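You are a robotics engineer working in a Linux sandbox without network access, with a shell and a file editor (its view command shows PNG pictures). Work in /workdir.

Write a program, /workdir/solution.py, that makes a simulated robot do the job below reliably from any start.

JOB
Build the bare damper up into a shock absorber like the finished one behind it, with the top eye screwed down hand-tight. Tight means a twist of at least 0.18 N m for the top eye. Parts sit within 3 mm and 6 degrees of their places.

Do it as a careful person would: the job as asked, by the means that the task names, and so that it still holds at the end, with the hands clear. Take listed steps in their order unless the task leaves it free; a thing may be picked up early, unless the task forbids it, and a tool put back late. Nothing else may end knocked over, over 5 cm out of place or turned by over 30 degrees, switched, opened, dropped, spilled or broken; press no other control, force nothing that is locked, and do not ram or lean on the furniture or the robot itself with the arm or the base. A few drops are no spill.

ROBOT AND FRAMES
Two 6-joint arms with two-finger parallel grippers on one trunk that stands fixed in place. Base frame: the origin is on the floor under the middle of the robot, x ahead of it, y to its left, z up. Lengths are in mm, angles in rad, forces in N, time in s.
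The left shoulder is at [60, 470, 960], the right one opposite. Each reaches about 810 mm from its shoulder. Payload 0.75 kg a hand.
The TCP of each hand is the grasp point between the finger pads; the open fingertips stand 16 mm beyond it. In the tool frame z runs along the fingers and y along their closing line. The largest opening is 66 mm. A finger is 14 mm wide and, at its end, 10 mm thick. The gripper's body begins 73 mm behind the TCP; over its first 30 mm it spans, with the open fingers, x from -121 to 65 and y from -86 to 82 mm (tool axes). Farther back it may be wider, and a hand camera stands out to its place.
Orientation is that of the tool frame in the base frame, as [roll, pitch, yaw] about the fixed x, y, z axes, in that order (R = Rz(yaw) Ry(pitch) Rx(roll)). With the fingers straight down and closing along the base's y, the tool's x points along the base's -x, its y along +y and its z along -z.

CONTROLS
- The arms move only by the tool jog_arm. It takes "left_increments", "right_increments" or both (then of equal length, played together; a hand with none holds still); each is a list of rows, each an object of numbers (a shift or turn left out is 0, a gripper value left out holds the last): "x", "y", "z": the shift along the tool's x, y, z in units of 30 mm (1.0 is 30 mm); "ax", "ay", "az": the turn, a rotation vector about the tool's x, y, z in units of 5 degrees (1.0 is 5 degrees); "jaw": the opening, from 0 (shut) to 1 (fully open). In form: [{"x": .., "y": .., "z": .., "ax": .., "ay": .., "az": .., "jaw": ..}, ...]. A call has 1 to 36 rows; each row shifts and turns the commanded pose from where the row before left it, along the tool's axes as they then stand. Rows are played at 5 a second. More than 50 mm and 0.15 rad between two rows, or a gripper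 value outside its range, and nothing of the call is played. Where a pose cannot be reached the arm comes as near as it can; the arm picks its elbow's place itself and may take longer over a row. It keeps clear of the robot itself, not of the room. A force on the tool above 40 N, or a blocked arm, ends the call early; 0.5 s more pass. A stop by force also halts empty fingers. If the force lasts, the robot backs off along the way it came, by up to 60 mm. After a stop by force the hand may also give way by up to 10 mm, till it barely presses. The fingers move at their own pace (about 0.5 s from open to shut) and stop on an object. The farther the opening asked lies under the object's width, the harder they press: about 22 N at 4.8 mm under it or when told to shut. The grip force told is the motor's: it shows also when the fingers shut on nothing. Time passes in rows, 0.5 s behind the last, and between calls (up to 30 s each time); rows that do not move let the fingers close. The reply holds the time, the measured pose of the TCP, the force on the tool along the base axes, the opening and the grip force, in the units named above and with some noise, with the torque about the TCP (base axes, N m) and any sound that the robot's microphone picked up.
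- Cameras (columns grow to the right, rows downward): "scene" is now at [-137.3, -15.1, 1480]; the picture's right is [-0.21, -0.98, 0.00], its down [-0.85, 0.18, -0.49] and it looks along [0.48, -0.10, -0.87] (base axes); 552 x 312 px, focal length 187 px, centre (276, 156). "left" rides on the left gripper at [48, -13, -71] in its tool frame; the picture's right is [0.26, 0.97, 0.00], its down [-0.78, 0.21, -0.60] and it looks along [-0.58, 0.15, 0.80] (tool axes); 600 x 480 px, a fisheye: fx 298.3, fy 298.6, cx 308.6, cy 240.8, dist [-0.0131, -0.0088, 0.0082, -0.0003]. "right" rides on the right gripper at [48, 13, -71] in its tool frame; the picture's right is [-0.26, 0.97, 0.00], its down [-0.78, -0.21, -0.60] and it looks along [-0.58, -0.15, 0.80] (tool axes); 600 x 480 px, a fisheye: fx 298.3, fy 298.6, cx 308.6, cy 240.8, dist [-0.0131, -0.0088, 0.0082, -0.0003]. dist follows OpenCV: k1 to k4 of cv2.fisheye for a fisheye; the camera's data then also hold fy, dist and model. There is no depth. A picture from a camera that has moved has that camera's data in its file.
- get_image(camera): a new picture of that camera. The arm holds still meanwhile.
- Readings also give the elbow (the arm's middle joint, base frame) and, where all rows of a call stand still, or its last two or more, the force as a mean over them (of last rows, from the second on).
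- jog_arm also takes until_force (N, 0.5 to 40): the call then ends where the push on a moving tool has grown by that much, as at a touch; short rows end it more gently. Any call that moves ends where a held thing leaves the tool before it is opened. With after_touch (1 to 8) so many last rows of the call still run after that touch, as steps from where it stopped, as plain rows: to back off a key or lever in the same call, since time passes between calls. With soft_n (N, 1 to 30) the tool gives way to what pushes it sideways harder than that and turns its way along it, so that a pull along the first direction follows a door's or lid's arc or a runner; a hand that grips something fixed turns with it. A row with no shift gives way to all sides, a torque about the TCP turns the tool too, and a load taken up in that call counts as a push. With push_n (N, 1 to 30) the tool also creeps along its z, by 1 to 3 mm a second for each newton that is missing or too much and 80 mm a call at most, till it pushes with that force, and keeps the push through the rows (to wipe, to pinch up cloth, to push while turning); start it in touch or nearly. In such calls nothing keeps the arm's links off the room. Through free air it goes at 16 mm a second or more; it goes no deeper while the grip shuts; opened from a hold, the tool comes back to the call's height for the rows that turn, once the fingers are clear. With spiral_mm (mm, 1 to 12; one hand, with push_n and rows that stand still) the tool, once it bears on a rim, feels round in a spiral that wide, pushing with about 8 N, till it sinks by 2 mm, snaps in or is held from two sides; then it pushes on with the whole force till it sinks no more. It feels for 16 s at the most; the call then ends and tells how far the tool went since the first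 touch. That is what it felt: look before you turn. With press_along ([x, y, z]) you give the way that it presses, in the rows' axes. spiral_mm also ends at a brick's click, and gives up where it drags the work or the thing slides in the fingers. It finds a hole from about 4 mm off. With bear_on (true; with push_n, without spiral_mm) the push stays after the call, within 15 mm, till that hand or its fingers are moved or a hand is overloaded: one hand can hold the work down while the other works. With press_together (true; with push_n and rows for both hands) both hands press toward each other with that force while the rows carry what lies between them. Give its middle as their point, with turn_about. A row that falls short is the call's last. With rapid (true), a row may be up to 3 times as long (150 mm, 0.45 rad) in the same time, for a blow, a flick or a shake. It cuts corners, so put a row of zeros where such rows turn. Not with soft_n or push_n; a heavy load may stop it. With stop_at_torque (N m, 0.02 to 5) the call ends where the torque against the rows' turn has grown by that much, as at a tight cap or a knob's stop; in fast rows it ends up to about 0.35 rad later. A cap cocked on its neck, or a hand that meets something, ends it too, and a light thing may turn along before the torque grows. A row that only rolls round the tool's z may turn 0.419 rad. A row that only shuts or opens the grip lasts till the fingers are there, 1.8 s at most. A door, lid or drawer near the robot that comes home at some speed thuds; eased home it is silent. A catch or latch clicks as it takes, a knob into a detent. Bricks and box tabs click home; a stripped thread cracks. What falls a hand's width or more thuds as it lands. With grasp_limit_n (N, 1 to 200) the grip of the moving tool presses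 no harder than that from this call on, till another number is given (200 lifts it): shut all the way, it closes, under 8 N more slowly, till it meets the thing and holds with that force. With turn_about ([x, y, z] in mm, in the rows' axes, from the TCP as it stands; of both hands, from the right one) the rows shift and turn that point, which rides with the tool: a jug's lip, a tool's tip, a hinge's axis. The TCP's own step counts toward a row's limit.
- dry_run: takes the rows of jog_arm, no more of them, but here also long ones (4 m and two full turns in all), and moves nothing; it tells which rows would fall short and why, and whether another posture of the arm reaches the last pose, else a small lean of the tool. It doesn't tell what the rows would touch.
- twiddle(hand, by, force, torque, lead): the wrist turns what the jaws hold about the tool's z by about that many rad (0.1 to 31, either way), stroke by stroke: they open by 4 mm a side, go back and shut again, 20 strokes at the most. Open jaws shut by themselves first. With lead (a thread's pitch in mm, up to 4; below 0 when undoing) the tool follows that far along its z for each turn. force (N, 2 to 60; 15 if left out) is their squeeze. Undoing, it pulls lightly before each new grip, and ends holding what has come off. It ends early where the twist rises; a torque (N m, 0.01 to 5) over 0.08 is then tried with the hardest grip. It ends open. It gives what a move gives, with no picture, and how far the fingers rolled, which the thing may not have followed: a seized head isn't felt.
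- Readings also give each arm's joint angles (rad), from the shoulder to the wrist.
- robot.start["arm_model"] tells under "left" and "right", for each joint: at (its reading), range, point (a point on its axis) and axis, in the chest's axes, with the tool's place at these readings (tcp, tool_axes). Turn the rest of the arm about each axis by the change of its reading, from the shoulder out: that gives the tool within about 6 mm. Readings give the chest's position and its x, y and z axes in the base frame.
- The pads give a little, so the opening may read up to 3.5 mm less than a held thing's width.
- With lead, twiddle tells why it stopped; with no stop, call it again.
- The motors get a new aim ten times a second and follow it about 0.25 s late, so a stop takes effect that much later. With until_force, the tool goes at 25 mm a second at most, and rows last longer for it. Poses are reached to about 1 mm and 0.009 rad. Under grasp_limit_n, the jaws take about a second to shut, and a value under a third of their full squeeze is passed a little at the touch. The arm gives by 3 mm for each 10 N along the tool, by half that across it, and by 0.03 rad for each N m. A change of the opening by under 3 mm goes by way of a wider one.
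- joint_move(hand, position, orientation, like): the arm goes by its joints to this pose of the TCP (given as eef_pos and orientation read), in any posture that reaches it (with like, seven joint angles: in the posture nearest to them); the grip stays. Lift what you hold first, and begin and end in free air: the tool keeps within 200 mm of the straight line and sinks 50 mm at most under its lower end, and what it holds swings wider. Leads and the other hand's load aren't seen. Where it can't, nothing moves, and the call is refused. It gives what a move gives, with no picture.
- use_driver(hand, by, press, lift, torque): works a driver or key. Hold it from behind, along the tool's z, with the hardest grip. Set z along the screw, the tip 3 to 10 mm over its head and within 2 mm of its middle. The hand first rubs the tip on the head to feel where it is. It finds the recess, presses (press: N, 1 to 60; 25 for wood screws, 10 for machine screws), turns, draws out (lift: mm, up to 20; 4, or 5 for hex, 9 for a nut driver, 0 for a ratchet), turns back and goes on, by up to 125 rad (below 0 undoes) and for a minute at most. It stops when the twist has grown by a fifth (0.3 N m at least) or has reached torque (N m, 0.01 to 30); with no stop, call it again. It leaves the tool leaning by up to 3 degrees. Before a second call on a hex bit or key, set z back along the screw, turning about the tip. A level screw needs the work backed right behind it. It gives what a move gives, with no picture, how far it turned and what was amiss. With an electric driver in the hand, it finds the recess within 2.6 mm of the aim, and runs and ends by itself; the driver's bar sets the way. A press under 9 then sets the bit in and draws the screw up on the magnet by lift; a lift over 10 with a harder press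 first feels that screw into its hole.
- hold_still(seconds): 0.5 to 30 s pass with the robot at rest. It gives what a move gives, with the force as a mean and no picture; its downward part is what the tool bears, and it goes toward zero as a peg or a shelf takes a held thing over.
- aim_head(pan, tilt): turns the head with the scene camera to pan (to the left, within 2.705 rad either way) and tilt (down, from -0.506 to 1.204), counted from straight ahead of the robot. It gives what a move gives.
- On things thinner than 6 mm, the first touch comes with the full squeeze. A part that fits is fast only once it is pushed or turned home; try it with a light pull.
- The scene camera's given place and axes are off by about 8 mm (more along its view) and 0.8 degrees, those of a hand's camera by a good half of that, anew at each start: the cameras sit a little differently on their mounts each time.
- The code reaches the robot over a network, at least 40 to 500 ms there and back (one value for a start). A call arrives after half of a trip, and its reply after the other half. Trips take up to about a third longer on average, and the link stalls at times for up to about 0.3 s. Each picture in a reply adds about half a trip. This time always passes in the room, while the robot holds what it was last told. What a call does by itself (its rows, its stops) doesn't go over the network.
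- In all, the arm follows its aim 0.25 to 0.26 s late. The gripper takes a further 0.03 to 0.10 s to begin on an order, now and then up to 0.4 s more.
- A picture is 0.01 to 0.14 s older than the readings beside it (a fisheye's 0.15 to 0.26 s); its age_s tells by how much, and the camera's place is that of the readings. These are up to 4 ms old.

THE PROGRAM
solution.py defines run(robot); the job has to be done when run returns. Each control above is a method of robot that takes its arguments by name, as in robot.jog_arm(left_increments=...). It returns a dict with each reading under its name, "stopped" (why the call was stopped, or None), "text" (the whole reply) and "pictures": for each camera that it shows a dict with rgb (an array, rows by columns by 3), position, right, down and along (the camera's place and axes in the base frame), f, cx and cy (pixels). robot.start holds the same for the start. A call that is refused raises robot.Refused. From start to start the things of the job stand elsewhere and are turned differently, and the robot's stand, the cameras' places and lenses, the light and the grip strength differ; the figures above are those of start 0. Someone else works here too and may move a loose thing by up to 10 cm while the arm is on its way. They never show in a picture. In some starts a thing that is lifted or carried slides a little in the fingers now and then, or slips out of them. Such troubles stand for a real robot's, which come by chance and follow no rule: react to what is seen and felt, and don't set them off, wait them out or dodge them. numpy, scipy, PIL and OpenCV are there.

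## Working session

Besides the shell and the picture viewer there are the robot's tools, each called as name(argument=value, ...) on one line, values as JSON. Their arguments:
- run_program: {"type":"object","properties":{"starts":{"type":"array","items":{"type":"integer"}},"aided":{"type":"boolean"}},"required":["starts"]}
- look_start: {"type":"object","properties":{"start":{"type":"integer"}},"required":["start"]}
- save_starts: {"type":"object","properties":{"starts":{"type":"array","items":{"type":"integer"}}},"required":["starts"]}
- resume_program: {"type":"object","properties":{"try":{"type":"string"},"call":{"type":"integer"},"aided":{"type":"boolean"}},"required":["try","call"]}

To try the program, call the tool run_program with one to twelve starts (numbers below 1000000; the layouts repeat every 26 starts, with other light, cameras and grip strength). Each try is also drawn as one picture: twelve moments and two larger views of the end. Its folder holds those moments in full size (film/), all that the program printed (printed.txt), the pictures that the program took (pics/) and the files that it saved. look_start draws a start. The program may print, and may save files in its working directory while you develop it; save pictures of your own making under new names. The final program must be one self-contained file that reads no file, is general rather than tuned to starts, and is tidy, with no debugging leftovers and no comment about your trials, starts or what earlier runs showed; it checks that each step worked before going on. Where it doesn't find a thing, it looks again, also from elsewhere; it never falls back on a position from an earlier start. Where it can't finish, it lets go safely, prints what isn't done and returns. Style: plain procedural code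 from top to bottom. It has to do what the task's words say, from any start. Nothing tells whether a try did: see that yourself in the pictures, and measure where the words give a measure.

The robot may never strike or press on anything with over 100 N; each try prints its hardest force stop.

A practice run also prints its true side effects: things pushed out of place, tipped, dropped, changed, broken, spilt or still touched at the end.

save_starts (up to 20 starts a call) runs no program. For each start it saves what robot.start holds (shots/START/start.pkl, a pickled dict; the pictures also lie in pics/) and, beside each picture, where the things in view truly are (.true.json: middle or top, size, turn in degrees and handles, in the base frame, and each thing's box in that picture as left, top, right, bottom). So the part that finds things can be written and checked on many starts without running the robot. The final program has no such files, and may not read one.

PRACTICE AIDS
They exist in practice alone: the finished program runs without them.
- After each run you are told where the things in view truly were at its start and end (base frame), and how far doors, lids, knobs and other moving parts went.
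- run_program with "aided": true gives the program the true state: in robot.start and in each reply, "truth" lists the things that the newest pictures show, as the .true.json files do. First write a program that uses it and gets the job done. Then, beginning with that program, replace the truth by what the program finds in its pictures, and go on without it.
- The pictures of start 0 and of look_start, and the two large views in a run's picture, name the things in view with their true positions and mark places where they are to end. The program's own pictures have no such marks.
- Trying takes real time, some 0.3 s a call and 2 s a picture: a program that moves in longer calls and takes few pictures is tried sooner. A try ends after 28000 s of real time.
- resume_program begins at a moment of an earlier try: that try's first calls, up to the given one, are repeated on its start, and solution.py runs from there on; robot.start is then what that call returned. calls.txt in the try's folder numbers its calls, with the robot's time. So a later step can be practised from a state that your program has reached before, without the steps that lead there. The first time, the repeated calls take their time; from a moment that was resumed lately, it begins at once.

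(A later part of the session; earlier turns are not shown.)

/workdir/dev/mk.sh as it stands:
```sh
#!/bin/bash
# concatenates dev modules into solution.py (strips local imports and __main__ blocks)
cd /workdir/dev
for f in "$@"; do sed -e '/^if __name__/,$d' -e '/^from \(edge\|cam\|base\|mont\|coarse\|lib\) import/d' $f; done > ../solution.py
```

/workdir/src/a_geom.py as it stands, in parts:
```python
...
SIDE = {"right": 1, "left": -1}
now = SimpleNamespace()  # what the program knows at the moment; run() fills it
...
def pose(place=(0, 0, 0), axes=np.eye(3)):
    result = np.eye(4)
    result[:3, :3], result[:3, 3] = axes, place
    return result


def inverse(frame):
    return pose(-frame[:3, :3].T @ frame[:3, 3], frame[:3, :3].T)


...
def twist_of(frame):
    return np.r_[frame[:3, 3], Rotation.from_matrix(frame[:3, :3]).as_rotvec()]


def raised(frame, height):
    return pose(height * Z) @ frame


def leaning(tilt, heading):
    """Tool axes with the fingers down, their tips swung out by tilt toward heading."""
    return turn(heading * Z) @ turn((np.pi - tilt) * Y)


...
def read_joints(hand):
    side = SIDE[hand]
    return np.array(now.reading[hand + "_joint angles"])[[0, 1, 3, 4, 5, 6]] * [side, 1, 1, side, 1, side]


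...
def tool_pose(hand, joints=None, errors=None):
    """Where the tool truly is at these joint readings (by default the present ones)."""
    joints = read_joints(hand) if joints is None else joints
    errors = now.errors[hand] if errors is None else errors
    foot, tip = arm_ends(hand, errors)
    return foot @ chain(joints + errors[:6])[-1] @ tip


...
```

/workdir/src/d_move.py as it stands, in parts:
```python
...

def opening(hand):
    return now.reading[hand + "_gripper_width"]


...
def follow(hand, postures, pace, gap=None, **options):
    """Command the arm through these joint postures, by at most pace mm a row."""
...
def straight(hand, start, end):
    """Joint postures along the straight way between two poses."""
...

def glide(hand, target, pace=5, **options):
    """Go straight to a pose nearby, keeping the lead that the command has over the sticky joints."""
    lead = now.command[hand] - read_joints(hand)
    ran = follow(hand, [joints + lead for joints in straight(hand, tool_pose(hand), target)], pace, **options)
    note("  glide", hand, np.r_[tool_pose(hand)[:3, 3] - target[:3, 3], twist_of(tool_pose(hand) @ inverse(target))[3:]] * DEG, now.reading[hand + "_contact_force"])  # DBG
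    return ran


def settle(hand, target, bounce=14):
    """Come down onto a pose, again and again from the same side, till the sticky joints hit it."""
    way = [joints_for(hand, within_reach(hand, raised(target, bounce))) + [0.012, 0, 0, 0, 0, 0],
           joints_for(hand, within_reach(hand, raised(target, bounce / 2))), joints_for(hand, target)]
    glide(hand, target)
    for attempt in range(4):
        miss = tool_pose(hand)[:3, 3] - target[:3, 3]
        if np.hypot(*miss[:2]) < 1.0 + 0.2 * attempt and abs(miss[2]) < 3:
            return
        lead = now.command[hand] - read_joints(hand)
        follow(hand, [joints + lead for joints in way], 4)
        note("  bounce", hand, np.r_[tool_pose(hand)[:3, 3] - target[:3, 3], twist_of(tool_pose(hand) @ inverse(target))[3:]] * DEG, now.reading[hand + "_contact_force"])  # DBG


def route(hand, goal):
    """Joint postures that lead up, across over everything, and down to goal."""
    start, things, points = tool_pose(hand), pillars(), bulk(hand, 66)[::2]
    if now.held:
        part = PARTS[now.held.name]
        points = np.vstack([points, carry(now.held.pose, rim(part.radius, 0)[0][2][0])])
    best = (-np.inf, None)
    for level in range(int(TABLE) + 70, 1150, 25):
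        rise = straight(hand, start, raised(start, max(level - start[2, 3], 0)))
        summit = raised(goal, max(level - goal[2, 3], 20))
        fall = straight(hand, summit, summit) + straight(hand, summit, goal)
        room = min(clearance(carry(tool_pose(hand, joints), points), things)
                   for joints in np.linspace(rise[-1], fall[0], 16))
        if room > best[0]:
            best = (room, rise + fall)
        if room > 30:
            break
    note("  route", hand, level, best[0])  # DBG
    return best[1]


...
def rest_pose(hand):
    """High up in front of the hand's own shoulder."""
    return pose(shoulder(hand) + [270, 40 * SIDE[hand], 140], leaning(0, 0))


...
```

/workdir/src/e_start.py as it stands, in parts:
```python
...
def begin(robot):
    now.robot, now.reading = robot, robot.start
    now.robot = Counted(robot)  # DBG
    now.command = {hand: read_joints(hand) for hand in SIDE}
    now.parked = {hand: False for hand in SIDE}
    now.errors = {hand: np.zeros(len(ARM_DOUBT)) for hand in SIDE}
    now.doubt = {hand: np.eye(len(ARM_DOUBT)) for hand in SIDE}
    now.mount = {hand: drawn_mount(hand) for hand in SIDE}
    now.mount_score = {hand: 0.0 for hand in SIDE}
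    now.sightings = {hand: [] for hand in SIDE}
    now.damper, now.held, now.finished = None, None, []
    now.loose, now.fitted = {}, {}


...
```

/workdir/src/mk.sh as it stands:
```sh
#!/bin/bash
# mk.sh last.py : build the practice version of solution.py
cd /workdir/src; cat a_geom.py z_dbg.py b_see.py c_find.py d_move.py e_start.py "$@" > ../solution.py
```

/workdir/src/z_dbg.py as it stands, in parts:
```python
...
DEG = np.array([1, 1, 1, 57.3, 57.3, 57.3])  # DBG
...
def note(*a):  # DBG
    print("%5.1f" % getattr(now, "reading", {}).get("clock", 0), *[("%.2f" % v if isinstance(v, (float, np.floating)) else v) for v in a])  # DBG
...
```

run_program(starts=[2], aided=true)

```text
start 2: the program ran to its end; ended at 318 s after 107 calls; force stops 0; side effects: none; picture: runs/011_start2/film.png
truly, at the start (base frame, mm): spring collar middle [258.0, 138.0, 739.0], turned 12.0 degrees; yellow bump stop middle [433.0, 4.0, 741.0], turned -76.0 degrees; red shock spring middle [304.0, 241.0, 787.0], turned -1.0 degrees; black spring cap middle [369.0, -73.0, 739.0], turned -111.0 degrees; top eye middle [351.0, 165.0, 754.0], turned -53.0 degrees; silver gear shaft middle [370.0, -315.0, 777.0], turned 90.0 degrees; small red-sealed bearing middle [285.0, -315.0, 742.0], turned 90.0 degrees
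truly, at the end (base frame, mm): spring collar middle [330.0, 50.0, 783.0], turned -70.0 degrees; yellow bump stop middle [330.0, 50.0, 856.0], turned -74.0 degrees; red shock spring middle [329.0, 51.0, 839.0], turned -14.0 degrees; black spring cap middle [330.0, 50.0, 900.0], turned -138.0 degrees; top eye middle [399.0, 220.0, 754.0], turned -60.0 degrees; brown gear shaft middle [370.0, -379.0, 777.0], turned 90.0 degrees; silver gear shaft middle [370.0, -315.0, 777.0], turned 90.0 degrees; large red-sealed bearing middle [285.0, -379.0, 744.0], turned 90.0 degrees; shaft block middle [325.0, -347.0, 742.0], turned -90.0 degrees; small red-sealed bearing middle [285.0, -315.0, 742.0], turned 90.0 degrees; small silver gear middle [495.0, -420.0, 740.0], turned 70.0 degrees; medium brown gear middle [495.0, -335.0, 740.0], turned -120.0 degrees; large brown gear middle [495.0, -510.0, 740.0], turned -52.0 degrees; long gear tray middle [495.0, -555.0, 735.0], turned -90.0 degrees; large silver gear middle [495.0, -595.0, 740.0], turned -137.0 degrees
ye', [351.0, 165.0, 754.0], -53.0, 0)]
238.5 picture 22 left
238.5 in hand spring [-1.22  1.25  0.2   0.66  0.67 -0.34] [ 5.34  0.05 95.01] 0.40 48.30
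242.5   glide left [ -0.77   2.79 -10.55   1.07   0.66   0.02] [0.1, 0.7, -5.2]
242.5   route left 975 36.81
248.1   truth [('eye', [351.0, 165.0, 754.0], -53.0, 0)]
248.1 picture 23 left
248.1 damper left 0.64 [-0.6  -0.69 -0.24 -0.13  0.09 -0.2 ]
248.1 seat spring [ -1.57   1.45  53.76  -0.13  -0.04 -11.44] 0.61
248.1 checkpoint cap call 87
248.1 === plan cap 1.49 right 22.00 84.00
248.1   route left 800 38.20
255.3   route right 800 52.57
262.3   truth [('eye', [351.0, 165.0, 754.0], -53.0, 0)]
262.3 picture 24 right
262.3 close look cap [ 0.42 -0.4   0.58 -0.03 -0.04 -3.89] 0.72
265.0   glide right [-0.96  0.04 -2.1  -0.02  0.11 -0.04] [-3.6, -5.3, 3.1]
265.0   truth [('eye', [351.0, 165.0, 754.0], -53.0, 0)]
265.0 picture 25 right
265.0 close look cap [ 0.05 -0.92  0.38 -0.02 -0.01 -1.68] 0.67
266.6   glide right [-2.38  1.42 -0.35 -0.01  0.07  0.47] [-3.5, -4.1, 3.5]
268.1   glide right [-2.37  1.96  0.02  0.12  0.03  0.65] [-5.3, -6.0, 3.7]
269.8 gripped cap 49.60 28.00
269.8   route right 975 34.49
277.4   truth [('eye', [351.0, 165.0, 754.0], -53.0, 0)]
277.4 picture 26 right
277.4 in hand cap [ 0.12  1.78  0.21  0.68 -0.61  0.02] [ 9.24 -0.1  21.2 ] 0.78 49.60
277.4 damper right 0.58 [ 0.34 -1.19 -0.5   0.17 -0.04  0.04]
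279.5   glide right [ 0.13 -0.07 -0.43  0.04 -0.08 -0.09] [1.1, 2.1, 3.2]
299.1   jog right {'push_n': 8, 'press_along': [0.37061888718838887, -0.0034774162801470836, 0.9287785247491755], 'spiral_mm': 5} None {'the right tool went since the first touch': [-0.4, -1.5, -0.2]}
299.1 pressed [ -0.23  -0.02 162.85] [8.3, 16.7, 4.3]
299.1   truth [('eye', [351.0, 165.0, 754.0], -53.0, 0)]
299.1 picture 27 right
299.1 in hand cap [ 0.04 -0.38  0.35 -2.4   0.02  0.02] [ 9.46 -0.15 20.74] 0.71 49.90
302.9   glide right [ -0.6   -1.14 -20.31  -1.97   1.41   0.05] [0.3, 1.6, -4.6]
302.9   route right 975 34.32
306.9   truth [('eye', [351.0, 165.0, 754.0], -53.0, 0)]
306.9 picture 28 right
306.9 damper right 0.58 [ 0.63  0.21 -1.1   0.66 -0.01  0.11]
306.9 seat cap [ -0.34   1.51 162.92  -0.56  -0.17  -0.31] 0.75
306.9 checkpoint top eye call 104
306.9 === plan top eye 0.36 left 0.00 -54.26
306.9   route right 800 49.51
313.1   route left 800 39.02
318.1   truth [('eye', [399.0, 220.0, 754.0], -60.0, 0)]
318.1 picture 29 left
318.1 close look top eye [ 0.76 -1.2  -0.    0.01  0.    3.67] 0.01
```

```bash
cd /workdir; sed -n '/candidate/,$p' runs/011_start2/printed.txt | grep -v -E "picture|route|truth|candidate" | cut -c1-240 | head -70; tail -3 runs/011_start2/calls.txt | cut -c1-200
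```

```text
 72.7 checkpoint collar call 22
 72.7 === plan collar 0.85 left 0.00 24.00
 97.7 close look collar [-0.25 -0.88  2.07  0.09 -0.12 -3.94] 0.75
100.6   glide left [ 1.18  0.05  0.17 -0.04 -0.03  0.13] [1.4, -1.9, 3.4]
100.6 close look collar [-0.78  0.31  0.38 -0.07 -0.01  2.94] 0.72
102.3   glide left [ 0.69  0.72 -0.87  0.03 -0.16 -0.05] [0.5, -1.3, 2.0]
103.5   glide left [ 0.    0.48 -0.3  -0.07  0.02 -0.17] [0.3, 0.5, 2.7]
104.7 gripped collar 49.60 27.90
112.5 in hand collar [ 1.48  1.03 -1.27  1.06 -1.73 -0.  ] [ 1.68  0.36 19.28] 0.69 49.60
112.5 damper left 0.73 [-0.53  0.22 -1.6  -0.02  0.12  0.34]
114.5   glide left [ 1.17  1.29  0.04 -0.14 -0.08 -0.05] [0.2, -2.3, 2.9]
117.0   bounce left [ 4.45  0.48 -1.21  0.26  0.03  0.16] [1.2, -1.6, 2.4]
119.6   bounce left [-0.03  1.17 -6.77  0.81  0.34  0.05] [4.3, -6.3, 1.7]
122.6   bounce left [-1.05  0.14 -4.46  0.16  0.42 -0.01] [7.7, -11.2, 0.1]
125.4   bounce left [ 0.48 -1.33  0.04 -0.1  -0.26 -0.07] [6.3, -10.6, 1.0]
129.4   glide left [-0.82 -1.26 11.72 -0.81 -0.63 -0.04] [0.7, -2.3, 1.6]
131.4   glide left [-0.93  0.4  -1.84 -0.17  0.19  0.1 ] [-1.5, 0.3, 1.7]
133.0   glide left [ 0.55 -0.96  0.92 -0.18 -0.01 -0.16] [0.6, -2.2, 2.7]
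133.0 in hand collar [ 0.33  0.19 -1.53  0.43 -0.5  -0.03] [ 1.25  0.42 20.8 ] 0.69 49.50
137.6   glide left [ -0.77   2.86 -16.37   1.86   1.13  -0.03] [0.0, 0.2, -5.5]
144.1 damper left 0.69 [-0.35 -1.4   0.03  0.24  0.25 -0.38]
144.1 seat collar [-0.22  0.61 44.03 -1.38 -1.28 -1.43] 0.69
144.1 checkpoint bump stop call 45
144.1 === plan bump stop 1.19 right 22.00 60.00
158.5 close look bump stop [-2.03 -0.75  0.26  0.12 -0.02 -1.07] 0.80
161.2   glide right [ 1.96  0.04  1.81  0.12 -0.18 -0.08] [0.0, -0.2, 3.2]
161.2 close look bump stop [ 0.31 -0.07  0.84  0.15 -0.05 -2.76] 0.71
163.3   glide right [-1.01 -0.67 -2.4  -0.18  0.25 -0.08] [-0.1, -1.2, 2.9]
164.5   glide right [-2.25 -1.8  -3.41 -0.53  0.62 -0.05] [-5.6, -6.3, 3.2]
165.7 gripped bump stop 24.60 27.90
170.5 in hand bump stop [ 0.29  0.69 -4.39  2.39 -1.06 -0.02] [ 5.73  0.03 23.36] 0.65 24.60
170.5 damper right 0.70 [-2.85 -1.13 -1.19 -0.25  0.23  0.09]
172.1   glide right [ 1.23 -3.57  3.96  0.47 -0.36  0.01] [-4.0, -8.9, -2.0]
174.7   bounce right [-4.06  5.44 10.1   0.83 -0.42  0.7 ] [0.5, 0.3, 2.3]
176.9   bounce right [ 0.92 -0.52  0.08 -0.02  0.07 -0.2 ] [0.0, 1.4, 3.5]
182.0   jog right {'push_n': 8, 'press_along': [0.3224106402304327, -0.00041712938053883983, 0.9465998125233718], 'spiral_mm': 5} stopped in row 5 (right hand): it sank and bears again, or is held from two sides; the commanded pose is now t
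182.0 pressed [  0.07  -0.74 170.58] [0.0, 0.5, 1.2]
182.0 in hand bump stop [-0.5  -0.95  0.58 -4.91  2.41  0.01] [ 6.55  0.08 22.47] 0.68 24.60
185.5   glide right [  0.39   0.04 -13.62  -1.     0.44   0.07] [-0.4, 0.3, -4.7]
189.8 damper right 0.64 [-0.45 -0.88  0.31  0.25 -0.12  0.31]
189.8 seat bump stop [ -0.14  -0.59 116.86   0.88  -0.25  -3.35] 0.82
189.8 checkpoint spring call 64
189.8 === plan spring 0.77 left 0.00 -48.00
201.0 close look spring [-1.68 -0.01  3.23  0.29 -0.36 28.3 ] 0.62
203.7   glide left [ 1.41 -0.98  0.99 -0.4  -0.03 -0.08] [1.6, -0.5, 3.8]
203.7 close look spring [  0.27  -0.32  -0.24   0.04  -0.11 -41.98] 0.67
206.5   glide left [ 0.6   0.03 -0.    0.49  0.21 -0.26] [2.0, -0.3, 3.3]
207.9   glide left [ 0.42 -0.25 -0.83  0.08 -0.19 -0.08] [2.1, -0.9, 2.5]
209.0 gripped spring 48.30 27.90
216.4 in hand spring [-0.09 -0.1  -0.35 -0.02 -0.06 -2.23] [ 3.6  -0.13 95.21] 0.60 48.30
216.4 damper left 0.74 [-0.27 -0.3  -1.24  0.01  0.2   0.34]
217.8   glide left [-0.2  -0.43 -5.86  0.63  0.23  0.02] [9.3, -15.4, 2.3]
220.8   bounce left [ 2.56  1.04  1.23 -0.02 -0.02  0.41] [9.5, -16.3, 2.1]
223.4   bounce left [-0.82 -0.17  1.73  0.08  0.04 -0.17] [9.0, -13.0, 2.7]
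227.4   glide left [-1.44  0.19  0.16 -0.27 -0.16 -0.01] [6.6, -11.8, -0.2]
229.0   glide left [-0.6  -1.21  8.32 -0.86 -0.51  0.01] [1.8, -2.7, 0.5]
232.2   glide left [ 0.86 -1.31  2.1  -0.03 -0.22 -0.08] [-2.3, 2.6, -1.2]
233.6   glide left [-0.58 -1.82  1.5  -0.31  0.13 -0.15] [-0.7, 0.3, 0.4]
238.5   jog left {'push_n': 8, 'press_along': [0.003544832244693417, 0.005134198710187415, 0.9999805368945746], 'spiral_mm': 4} stopped in row 5 (left hand): it sank and bears again, or is held from two sides; the commanded pose is now the 
238.5 pressed [-0.83 -0.07 54.67] [3.7, -5.0, 3.4]
238.5 in hand spring [-1.22  1.25  0.2   0.66  0.67 -0.34] [ 5.34  0.05 95.01] 0.40 48.30
242.5   glide left [ -0.77   2.79 -10.55   1.07   0.66   0.02] [0.1, 0.7, -5.2]
248.1 damper left 0.64 [-0.6  -0.69 -0.24 -0.13  0.09 -0.2 ]
248.1 seat spring [ -1.57   1.45  53.76  -0.13  -0.04 -11.44] 0.61
248.1 checkpoint cap call 87
248.1 === plan cap 1.49 right 22.00 84.00
262.3 close look cap [ 0.42 -0.4   0.58 -0.03 -0.04 -3.89] 0.72
265.0   glide right [-0.96  0.04 -2.1  -0.02  0.11 -0.04] [-3.6, -5.3, 3.1]
265.0 close look cap [ 0.05 -0.92  0.38 -0.02 -0.01 -1.68] 0.67
266.6   glide right [-2.38  1.42 -0.35 -0.01  0.07  0.47] [-3.5, -4.1, 3.5]
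105 313.1 s jog_arm
106 318.1 s jog_arm
107 318.2 s get_image
```

```bash
cd /workdir/src; python3 - <<'E'
s=open('d_move.py').read()
a=s.index('def glide'); b=s.index('def route')
s=s[:a]+'''def glide(hand, target, pace=5, **options):
    """Go straight to a pose nearby.

    The joints stick, so each is commanded ahead by the lead that it needed when it last turned that way.
    """
    leads, before = now.leads[hand], read_joints(hand)
    lead, postures = now.command[hand] - before, []
    for joints in straight(hand, tool_pose(hand), target):
        way, moving = (joints > before).astype(int), np.abs(joints - before) > 0.001
        lead, last_lead = np.where(moving, leads[way, range(6)], lead), lead
        postures += [before + lead] * bool(np.abs(lead - last_lead).max() > 0.005) + [joints + lead]
        before = joints
    at_rest = np.r_[joints[0] + leads[:, 0].mean(), postures[-1][1:]]
    ran = follow(hand, postures + [at_rest], pace, **options)
    if ran:
        needed = np.clip(postures[-1] - read_joints(hand), LEADS[way, range(6)] - 0.015, LEADS[way, range(6)] + 0.015)
        leads[way, range(6)] += moving * 0.7 * (needed - leads[way, range(6)])
    note("  glide", hand, np.r_[tool_pose(hand)[:3, 3] - target[:3, 3], twist_of(tool_pose(hand) @ inverse(target))[3:]] * DEG, now.reading[hand + "_contact_force"], (way * 2 - 1) * moving, ((read_joints(hand) - joints) * 1000).round().astype(int))  # DBG
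    return ran


'''+s[b:]
s=s.replace('''def opening(hand):''','''LEADS = np.array([[-0.003, -0.018, -0.006, -0.01, -0.01, -0.007], [0.003, 0.005, 0.014, 0.01, 0.003, 0.007]])


def opening(hand):''')
open('d_move.py','w').write(s)
s=open('e_start.py').read()
s=s.replace('''    now.parked = {''','''    now.leads = {hand: LEADS.copy() for hand in SIDE}
    now.parked = {''')
open('e_start.py','w').write(s)
E
cat > p_mot.py <<'E'
def run(robot):
    begin(robot); h = "right"; rng = np.random.default_rng(0)
    follow("left", straight("left", tool_pose("left"), rest_pose("left")), 40)
    for p, tilt, az in (([330, -100, 1010], 0, .9), ([400, -30, 1010], .4, 1.4), ([380, -330, 900], 0, 0)):
        T = pose(p, leaning(tilt, az))
        follow(h, straight(h, tool_pose(h), raised(T, 70)) + straight(h, raised(T, 70), raised(T, 45)), 30); print(p)
        for dz in (20, 8, 2, 0, -30, 10, 10, 0):
            glide(h, pose([*rng.normal(0, 1.5, 2), dz]) @ T)
        print(now.leads[h] * 1000)
E
./mk.sh p_mot.py
```

```text
(no output)
```

run_program(starts=[2], aided=true)

```text
start 2: the program ran to its end; ended at 75 s after 28 calls; force stops 0; side effects: none; picture: runs/012_start2/film.png
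truly, at the start (base frame, mm): spring collar middle [258.0, 138.0, 739.0], turned 12.0 degrees; yellow bump stop middle [433.0, 4.0, 741.0], turned -76.0 degrees; red shock spring middle [304.0, 241.0, 787.0], turned -1.0 degrees; black spring cap middle [369.0, -73.0, 739.0], turned -111.0 degrees; top eye middle [351.0, 165.0, 754.0], turned -53.0 degrees; silver gear shaft middle [370.0, -315.0, 777.0], turned 90.0 degrees; small red-sealed bearing middle [285.0, -315.0, 742.0], turned 90.0 degrees
truly, at the end (base frame, mm): spring collar middle [258.0, 138.0, 739.0], turned 12.0 degrees; yellow bump stop middle [433.0, 4.0, 741.0], turned -76.0 degrees; red shock spring middle [304.0, 241.0, 787.0], turned -1.0 degrees; black spring cap middle [369.0, -73.0, 739.0], turned -111.0 degrees; top eye middle [351.0, 165.0, 754.0], turned -53.0 degrees; silver gear shaft middle [370.0, -315.0, 777.0], turned 90.0 degrees; brown gear shaft middle [370.0, -379.0, 777.0], turned 90.0 degrees; shaft block middle [325.0, -347.0, 742.0], turned -90.0 degrees; small red-sealed bearing middle [285.0, -315.0, 742.0], turned 90.0 degrees; large red-sealed bearing middle [285.0, -379.0, 744.0], turned 90.0 degrees; medium brown gear middle [495.0, -335.0, 740.0], turned -120.0 degrees; small silver gear middle [495.0, -420.0, 740.0], turned 70.0 degrees; large brown gear middle [495.0, -510.0, 740.0], turned -52.0 degrees; long gear tray middle [495.0, -555.0, 735.0], turned -90.0 degrees; large silver gear middle [495.0, -595.0, 740.0], turned -137.0 degrees; gearbox leaflet middle [709.0, -555.0, 863.0], turned -90.0 degrees
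ide right [-0.01 -0.74  1.73  0.43  0.04 -0.29] [0.1, 1.4, -4.1] [ 1 -1 -1  1  1  1] [-3 -7  4  5 -3  2]
 26.1   glide right [ 0.47 -3.34 -1.56 -0.58  0.42 -0.23] [7.0, 8.5, 1.9] [ 1  0  1 -1  0  1] [-5  0  5  0  7 -1]
 27.9   glide right [ 0.69 -0.72  0.63  0.01 -0.15  0.18] [0.5, -0.1, 2.5] [ 1  1  1  0 -1 -1] [-1 -2  1 -2 -1 -4]
[[ -5.45 -12.23 -14.1   -3.7    0.74  -2.32]
 [  8.65   8.01   1.51  -1.2    5.29   4.33]]
[400, -30, 1010]
 34.7   glide right [-0.82 -0.23 -3.04 -0.02  0.09 -0.24] [10.3, 10.9, 2.7] [ 0 -1  1  1 -1 -1] [  1  -3  15   0 -12   3]
 36.7   glide right [-0.95 -0.65  0.34 -0.13  0.11  0.  ] [0.5, 1.2, 3.2] [ 0  1  1  1 -1 -1] [ 1 -2  2  0  3  1]
 38.3   glide right [-1.03  0.75  0.48  0.01 -0.06  0.49] [-0.3, 0.7, 1.4] [ 1  1  1  1 -1 -1] [ 2  0 -2  2  2 -7]
 40.1   glide right [-0.09  0.2  -1.52 -0.16  0.06  0.12] [5.7, 6.5, 0.0] [-1 -1  1  0 -1  1] [ 1  3 -1 -1  1 -2]
 42.9   glide right [ 0.03 -0.91  1.55 -0.07  0.02 -0.29] [1.0, 0.1, 2.9] [-1  1  1  1 -1 -1] [ 0 -3  0 -3  3  6]
 46.3   glide right [-1.01 -0.23 -1.94 -0.55  0.23 -0.18] [0.2, 0.5, -3.1] [ 1 -1 -1 -1  1  1] [ 3  4 -2 -6  7  8]
 48.3   glide right [ 1.79  1.4  -0.59  0.1   0.01  0.18] [-6.2, -6.5, -2.2] [-1  1 -1  1 -1 -1] [ -2   9 -12   3   3  -5]
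 50.1   glide right [ 1.76 -0.08  0.11  0.08 -0.21 -0.01] [8.7, 11.2, 2.7] [ 1 -1  1  0 -1 -1] [-2  2 -3 -1 -2 -3]
[[ -4.36 -15.89  -4.23   0.57  -3.76   0.02]
 [  6.87   5.48   3.28  -1.76   0.6   -0.34]]
[380, -330, 900]
 60.2   glide right [-0.78  1.89  0.3   1.01 -0.16  0.24] [-1.0, -0.3, 1.9] [ 1  1  1 -1 -1  1] [ -3  -6   7  17 -10 -15]
 62.0   glide right [-0.79  1.59 -0.15  0.36  0.06  0.26] [0.7, 0.9, 2.7] [ 1  1  1 -1 -1  1] [ 2 -1  2  7 -2 -6]
 63.6   glide right [ 1.54 -1.05  0.53 -0.08 -0.2  -0.6 ] [0.8, -1.2, 2.2] [-1  1  1 -1 -1  1] [-3  0 -3 -3  0  9]
 65.0   glide right [-2.99 -0.16 -2.34  0.19  0.8  -0.23] [-5.8, -2.1, -0.3] [ 1  1 -1  1 -1 -1] [-2  3  6 10  3 -3]
 67.6   glide right [-0.28  0.17  0.35  0.25  0.01  0.12] [0.4, 0.3, 2.8] [ 1  1  1 -1 -1  1] [-2 -2  2  5 -1 -7]
 71.2   glide right [ 0.72  0.44  1.01  0.29 -0.29 -0.25] [0.2, -0.9, -4.7] [-1 -1 -1 -1  1  0] [-1 -3  0  3 -4  2]
 72.6   glide right [ 0.78 -0.51  3.01 -0.15 -0.54  0.19] [8.4, 3.2, -0.7] [-1 -1  1 -1  1 -1] [ 1 -8 -1 -7  1  1]
 74.6   glide right [-0.64  2.93  0.13  0.51  0.07 -0.06] [0.9, 0.0, 3.3] [ 1  1  1  1 -1  1] [ 3  0 -1 10 -2 -1]
[[ -2.33  -8.36  -8.38 -14.83   4.37   1.16]
 [  7.77   9.69   1.36  -4.71   2.34  13.24]]
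```

```bash
cd /workdir; ls; cat mk.sh; wc -l src/*; cat src/a_geom.py src/z_dbg.py
```

```text
dev
pics
runs
shots
solution.py
src
start0
  136 src/a_geom.py
  392 src/b_see.py
   71 src/c_find.py
  243 src/d_move.py
   73 src/e_start.py
  137 src/f_work.py
    3 src/mk.sh
   28 src/p_grip.py
    9 src/p_mot.py
   18 src/p_run.py
   32 src/z_dbg.py
 1142 total
"""Build the bare damper up into a shock absorber: collar, bump stop, spring, cap and top eye.

Lengths are in mm and angles in rad. Poses are 4 x 4 matrices. The damper is fixed to the table, so it
serves as the landmark against which the joint errors of both arms are measured from their pictures.
"""
from types import SimpleNamespace

import cv2
import numpy as np
from scipy.spatial.transform import Rotation

X, Y, Z = np.eye(3)
TABLE = 730.0
SIDE = {"right": 1, "left": -1}

now = SimpleNamespace()  # what the program knows at the moment; run() fills it


class Unfinished(Exception):
    """A step did not work; the text tells what is amiss."""


# ---------------------------------------------------------------- poses

def turn(vector):
    return cv2.Rodrigues(np.array(vector, float))[0]


def pose(place=(0, 0, 0), axes=np.eye(3)):
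    result = np.eye(4)
    result[:3, :3], result[:3, 3] = axes, place
    return result


def inverse(frame):
    return pose(-frame[:3, :3].T @ frame[:3, 3], frame[:3, :3].T)


def carry(frame, points):
    return points @ frame[:3, :3].T + frame[:3, 3]


def nudge(twist):
    """The pose made of a shift and a rotation vector."""
    return pose(twist[:3], turn(twist[3:]))


def twist_of(frame):
    return np.r_[frame[:3, 3], Rotation.from_matrix(frame[:3, :3]).as_rotvec()]


def raised(frame, height):
    return pose(height * Z) @ frame


def leaning(tilt, heading):
    """Tool axes with the fingers down, their tips swung out by tilt toward heading."""
    return turn(heading * Z) @ turn((np.pi - tilt) * Y)


def bearing(vector):
    return np.arctan2(vector[1], vector[0])


def wrapped(angle):
    return (angle + np.pi) % (2 * np.pi) - np.pi


def unit(vectors):
    return vectors / np.maximum(np.linalg.norm(vectors, axis=-1, keepdims=True), 1e-9)


# ---------------------------------------------------------------- the arms

UPPER_ARM, ELBOW_SET, FOREARM, WRIST_TO_TCP = 300.0, 60.0, 300.0, 200.0
LINKS = np.array([0 * Z, UPPER_ARM * Z + ELBOW_SET * X, FOREARM * Z, 0 * Z, 0 * Z, WRIST_TO_TCP * Z])
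JOINT_AXES = (Z, Y, Y, Z, Y, Z)
JOINT_LOW = np.array([-2.9, -1.7, 0.3, -2.0, 0.25, -3.0])
JOINT_HIGH = np.array([2.9, 1.19, 2.9, 2.0, 2.15, 3.0])
# How far an arm may be off: six joint zeros, the shoulder's shift and lean, the tool's shift and lean.
ARM_DOUBT = np.array([0.05] * 6 + [30, 30, 6, 0.008, 0.008] + [1, 1, 1, 0.005, 0.005])


def shoulder(hand):
    return np.array([60.0, -470.0 * SIDE[hand], 960.0])


def read_joints(hand):
    side = SIDE[hand]
    return np.array(now.reading[hand + "_joint angles"])[[0, 1, 3, 4, 5, 6]] * [side, 1, 1, side, 1, side]


def chain(joints):
    """The poses of all links of a faultless arm, from its shoulder."""
    frames = [np.eye(4)]
    for angle, axis, link in zip(joints, JOINT_AXES, LINKS):
        axes = turn(angle * axis)
        frames.append(frames[-1] @ pose(axes @ link, axes))
    return frames


def arm_ends(hand, errors):
    return (pose(shoulder(hand) + errors[6:9], turn([*errors[9:11], 0])),
            pose(errors[11:14], turn([*errors[14:16], 0])))


def tool_pose(hand, joints=None, errors=None):
    """Where the tool truly is at these joint readings (by default the present ones)."""
    joints = read_joints(hand) if joints is None else joints
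    errors = now.errors[hand] if errors is None else errors
    foot, tip = arm_ends(hand, errors)
    return foot @ chain(joints + errors[:6])[-1] @ tip


def joints_for(hand, tool):
    """The joint readings that truly bring the tool to this pose, or as near as the stretched arm comes."""
    foot, tip = arm_ends(hand, now.errors[hand])
    flange = inverse(foot) @ tool @ inverse(tip)
    wrist = flange[:3, 3] - WRIST_TO_TCP * flange[:3, 2]
    upper, crook = np.hypot(UPPER_ARM, ELBOW_SET), np.arctan2(ELBOW_SET, UPPER_ARM)
    bend = np.arccos(np.clip((wrist @ wrist - upper ** 2 - FOREARM ** 2) / (2 * upper * FOREARM), -1, 1))
    slope = np.arctan2(np.hypot(*wrist[:2]), wrist[2])
    slope -= np.arctan2(FOREARM * np.sin(bend), upper + FOREARM * np.cos(bend))
    rest = (turn(bearing(wrist) * Z) @ turn((slope + bend) * Y)).T @ flange[:3, :3]
    joints = [bearing(wrist), slope - crook, bend + crook, bearing(rest[:, 2]),
              np.arccos(np.clip(rest[2, 2], -1, 1)), np.arctan2(rest[2, 1], -rest[2, 0])]
    return wrapped(joints - now.errors[hand][:6])


def slack(hand, tool):
    """By how much (rad) the joint nearest to its limit stays inside it at this pose."""
    joints = joints_for(hand, tool)
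    bend = joints[2] + now.errors[hand][2] - JOINT_LOW[2]
    return min(bend, (joints - JOINT_LOW).min(), (JOINT_HIGH - joints).min())


import pickle, time, os  # DBG
np.set_printoptions(precision=2, suppress=True, linewidth=170)  # DBG
DEG = np.array([1, 1, 1, 57.3, 57.3, 57.3])  # DBG
VIEWS = []  # DBG
def note(*a):  # DBG
    print("%5.1f" % getattr(now, "reading", {}).get("clock", 0), *[("%.2f" % v if isinstance(v, (float, np.floating)) else v) for v in a])  # DBG
def keep_view(view):  # DBG
    view["n"] = len(VIEWS); view["marks"] = []; view["opening"] = opening(view["hand"]) if "hand" in view else 0; VIEWS.append(view)  # DBG
    view["mount"] = now.mount.get(view.get("hand"))  # DBG
    view["state"] = {k: pickle.loads(pickle.dumps(getattr(now, k))) for k in ("damper", "fitted", "loose", "held", "errors", "doubt", "finished") if hasattr(now, k)}  # DBG
    note("picture", view["n"], view.get("hand"))  # DBG
def overlay(view, shape, frame):  # DBG
    eye = carry(inverse(frame), view["pose"][:3, 3]); P = outline(shape, eye)[0]; P = P[~hidden(shape, P, eye)]  # DBG
    view.get("marks", []).append(project(view, carry(inverse(view["pose"]) @ frame, P)).astype(np.float32))  # DBG
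def dump():  # DBG
    pickle.dump([{k: v for k, v in w.items() if k not in ("soft", "cues", "free")} for w in VIEWS], open("views.pkl", "wb"))  # DBG
def extras(r):  # DBG
    return {k: v for k, v in r.items() if not any(w in k for w in ("eef_pos", "orientation", "left_", "right_", "chest", "head pan", "text", "pictures", "clock", "stopped", "truth", "joints allow", "taken"))}  # DBG
class Counted:  # DBG
    def __init__(s, robot, n=0): s.robot, s.n, s.start, s.Refused = robot, n, robot.start, robot.Refused  # DBG
    def __getattr__(s, name):  # DBG
        def call(**kw):  # DBG
            s.n += 1; r = getattr(s.robot, name)(**kw)  # DBG
            if r.get("truth") and name == "get_image": note("  truth", [(t["name"].split()[-1], t["centre"], t["yaw"], t["tilt"]) for t in r["truth"] if WATCH in t["name"]])  # DBG
            return r  # DBG
        return call  # DBG
WATCH = "top eye"  # DBG
def checkpoint(tag):  # DBG
    note("checkpoint", tag, "call", now.robot.n)  # DBG
    pickle.dump((now.robot.n, {k: v for k, v in vars(now).items() if k not in ("robot", "views")}), open("state_%s.pkl" % tag.split()[-1], "wb"))  # DBG
def restore(robot, path):  # DBG
    n, state = pickle.load(open(path, "rb")); vars(now).update(state); now.robot = Counted(robot, n)  # DBGcat: mk.sh: No such file or directory
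```

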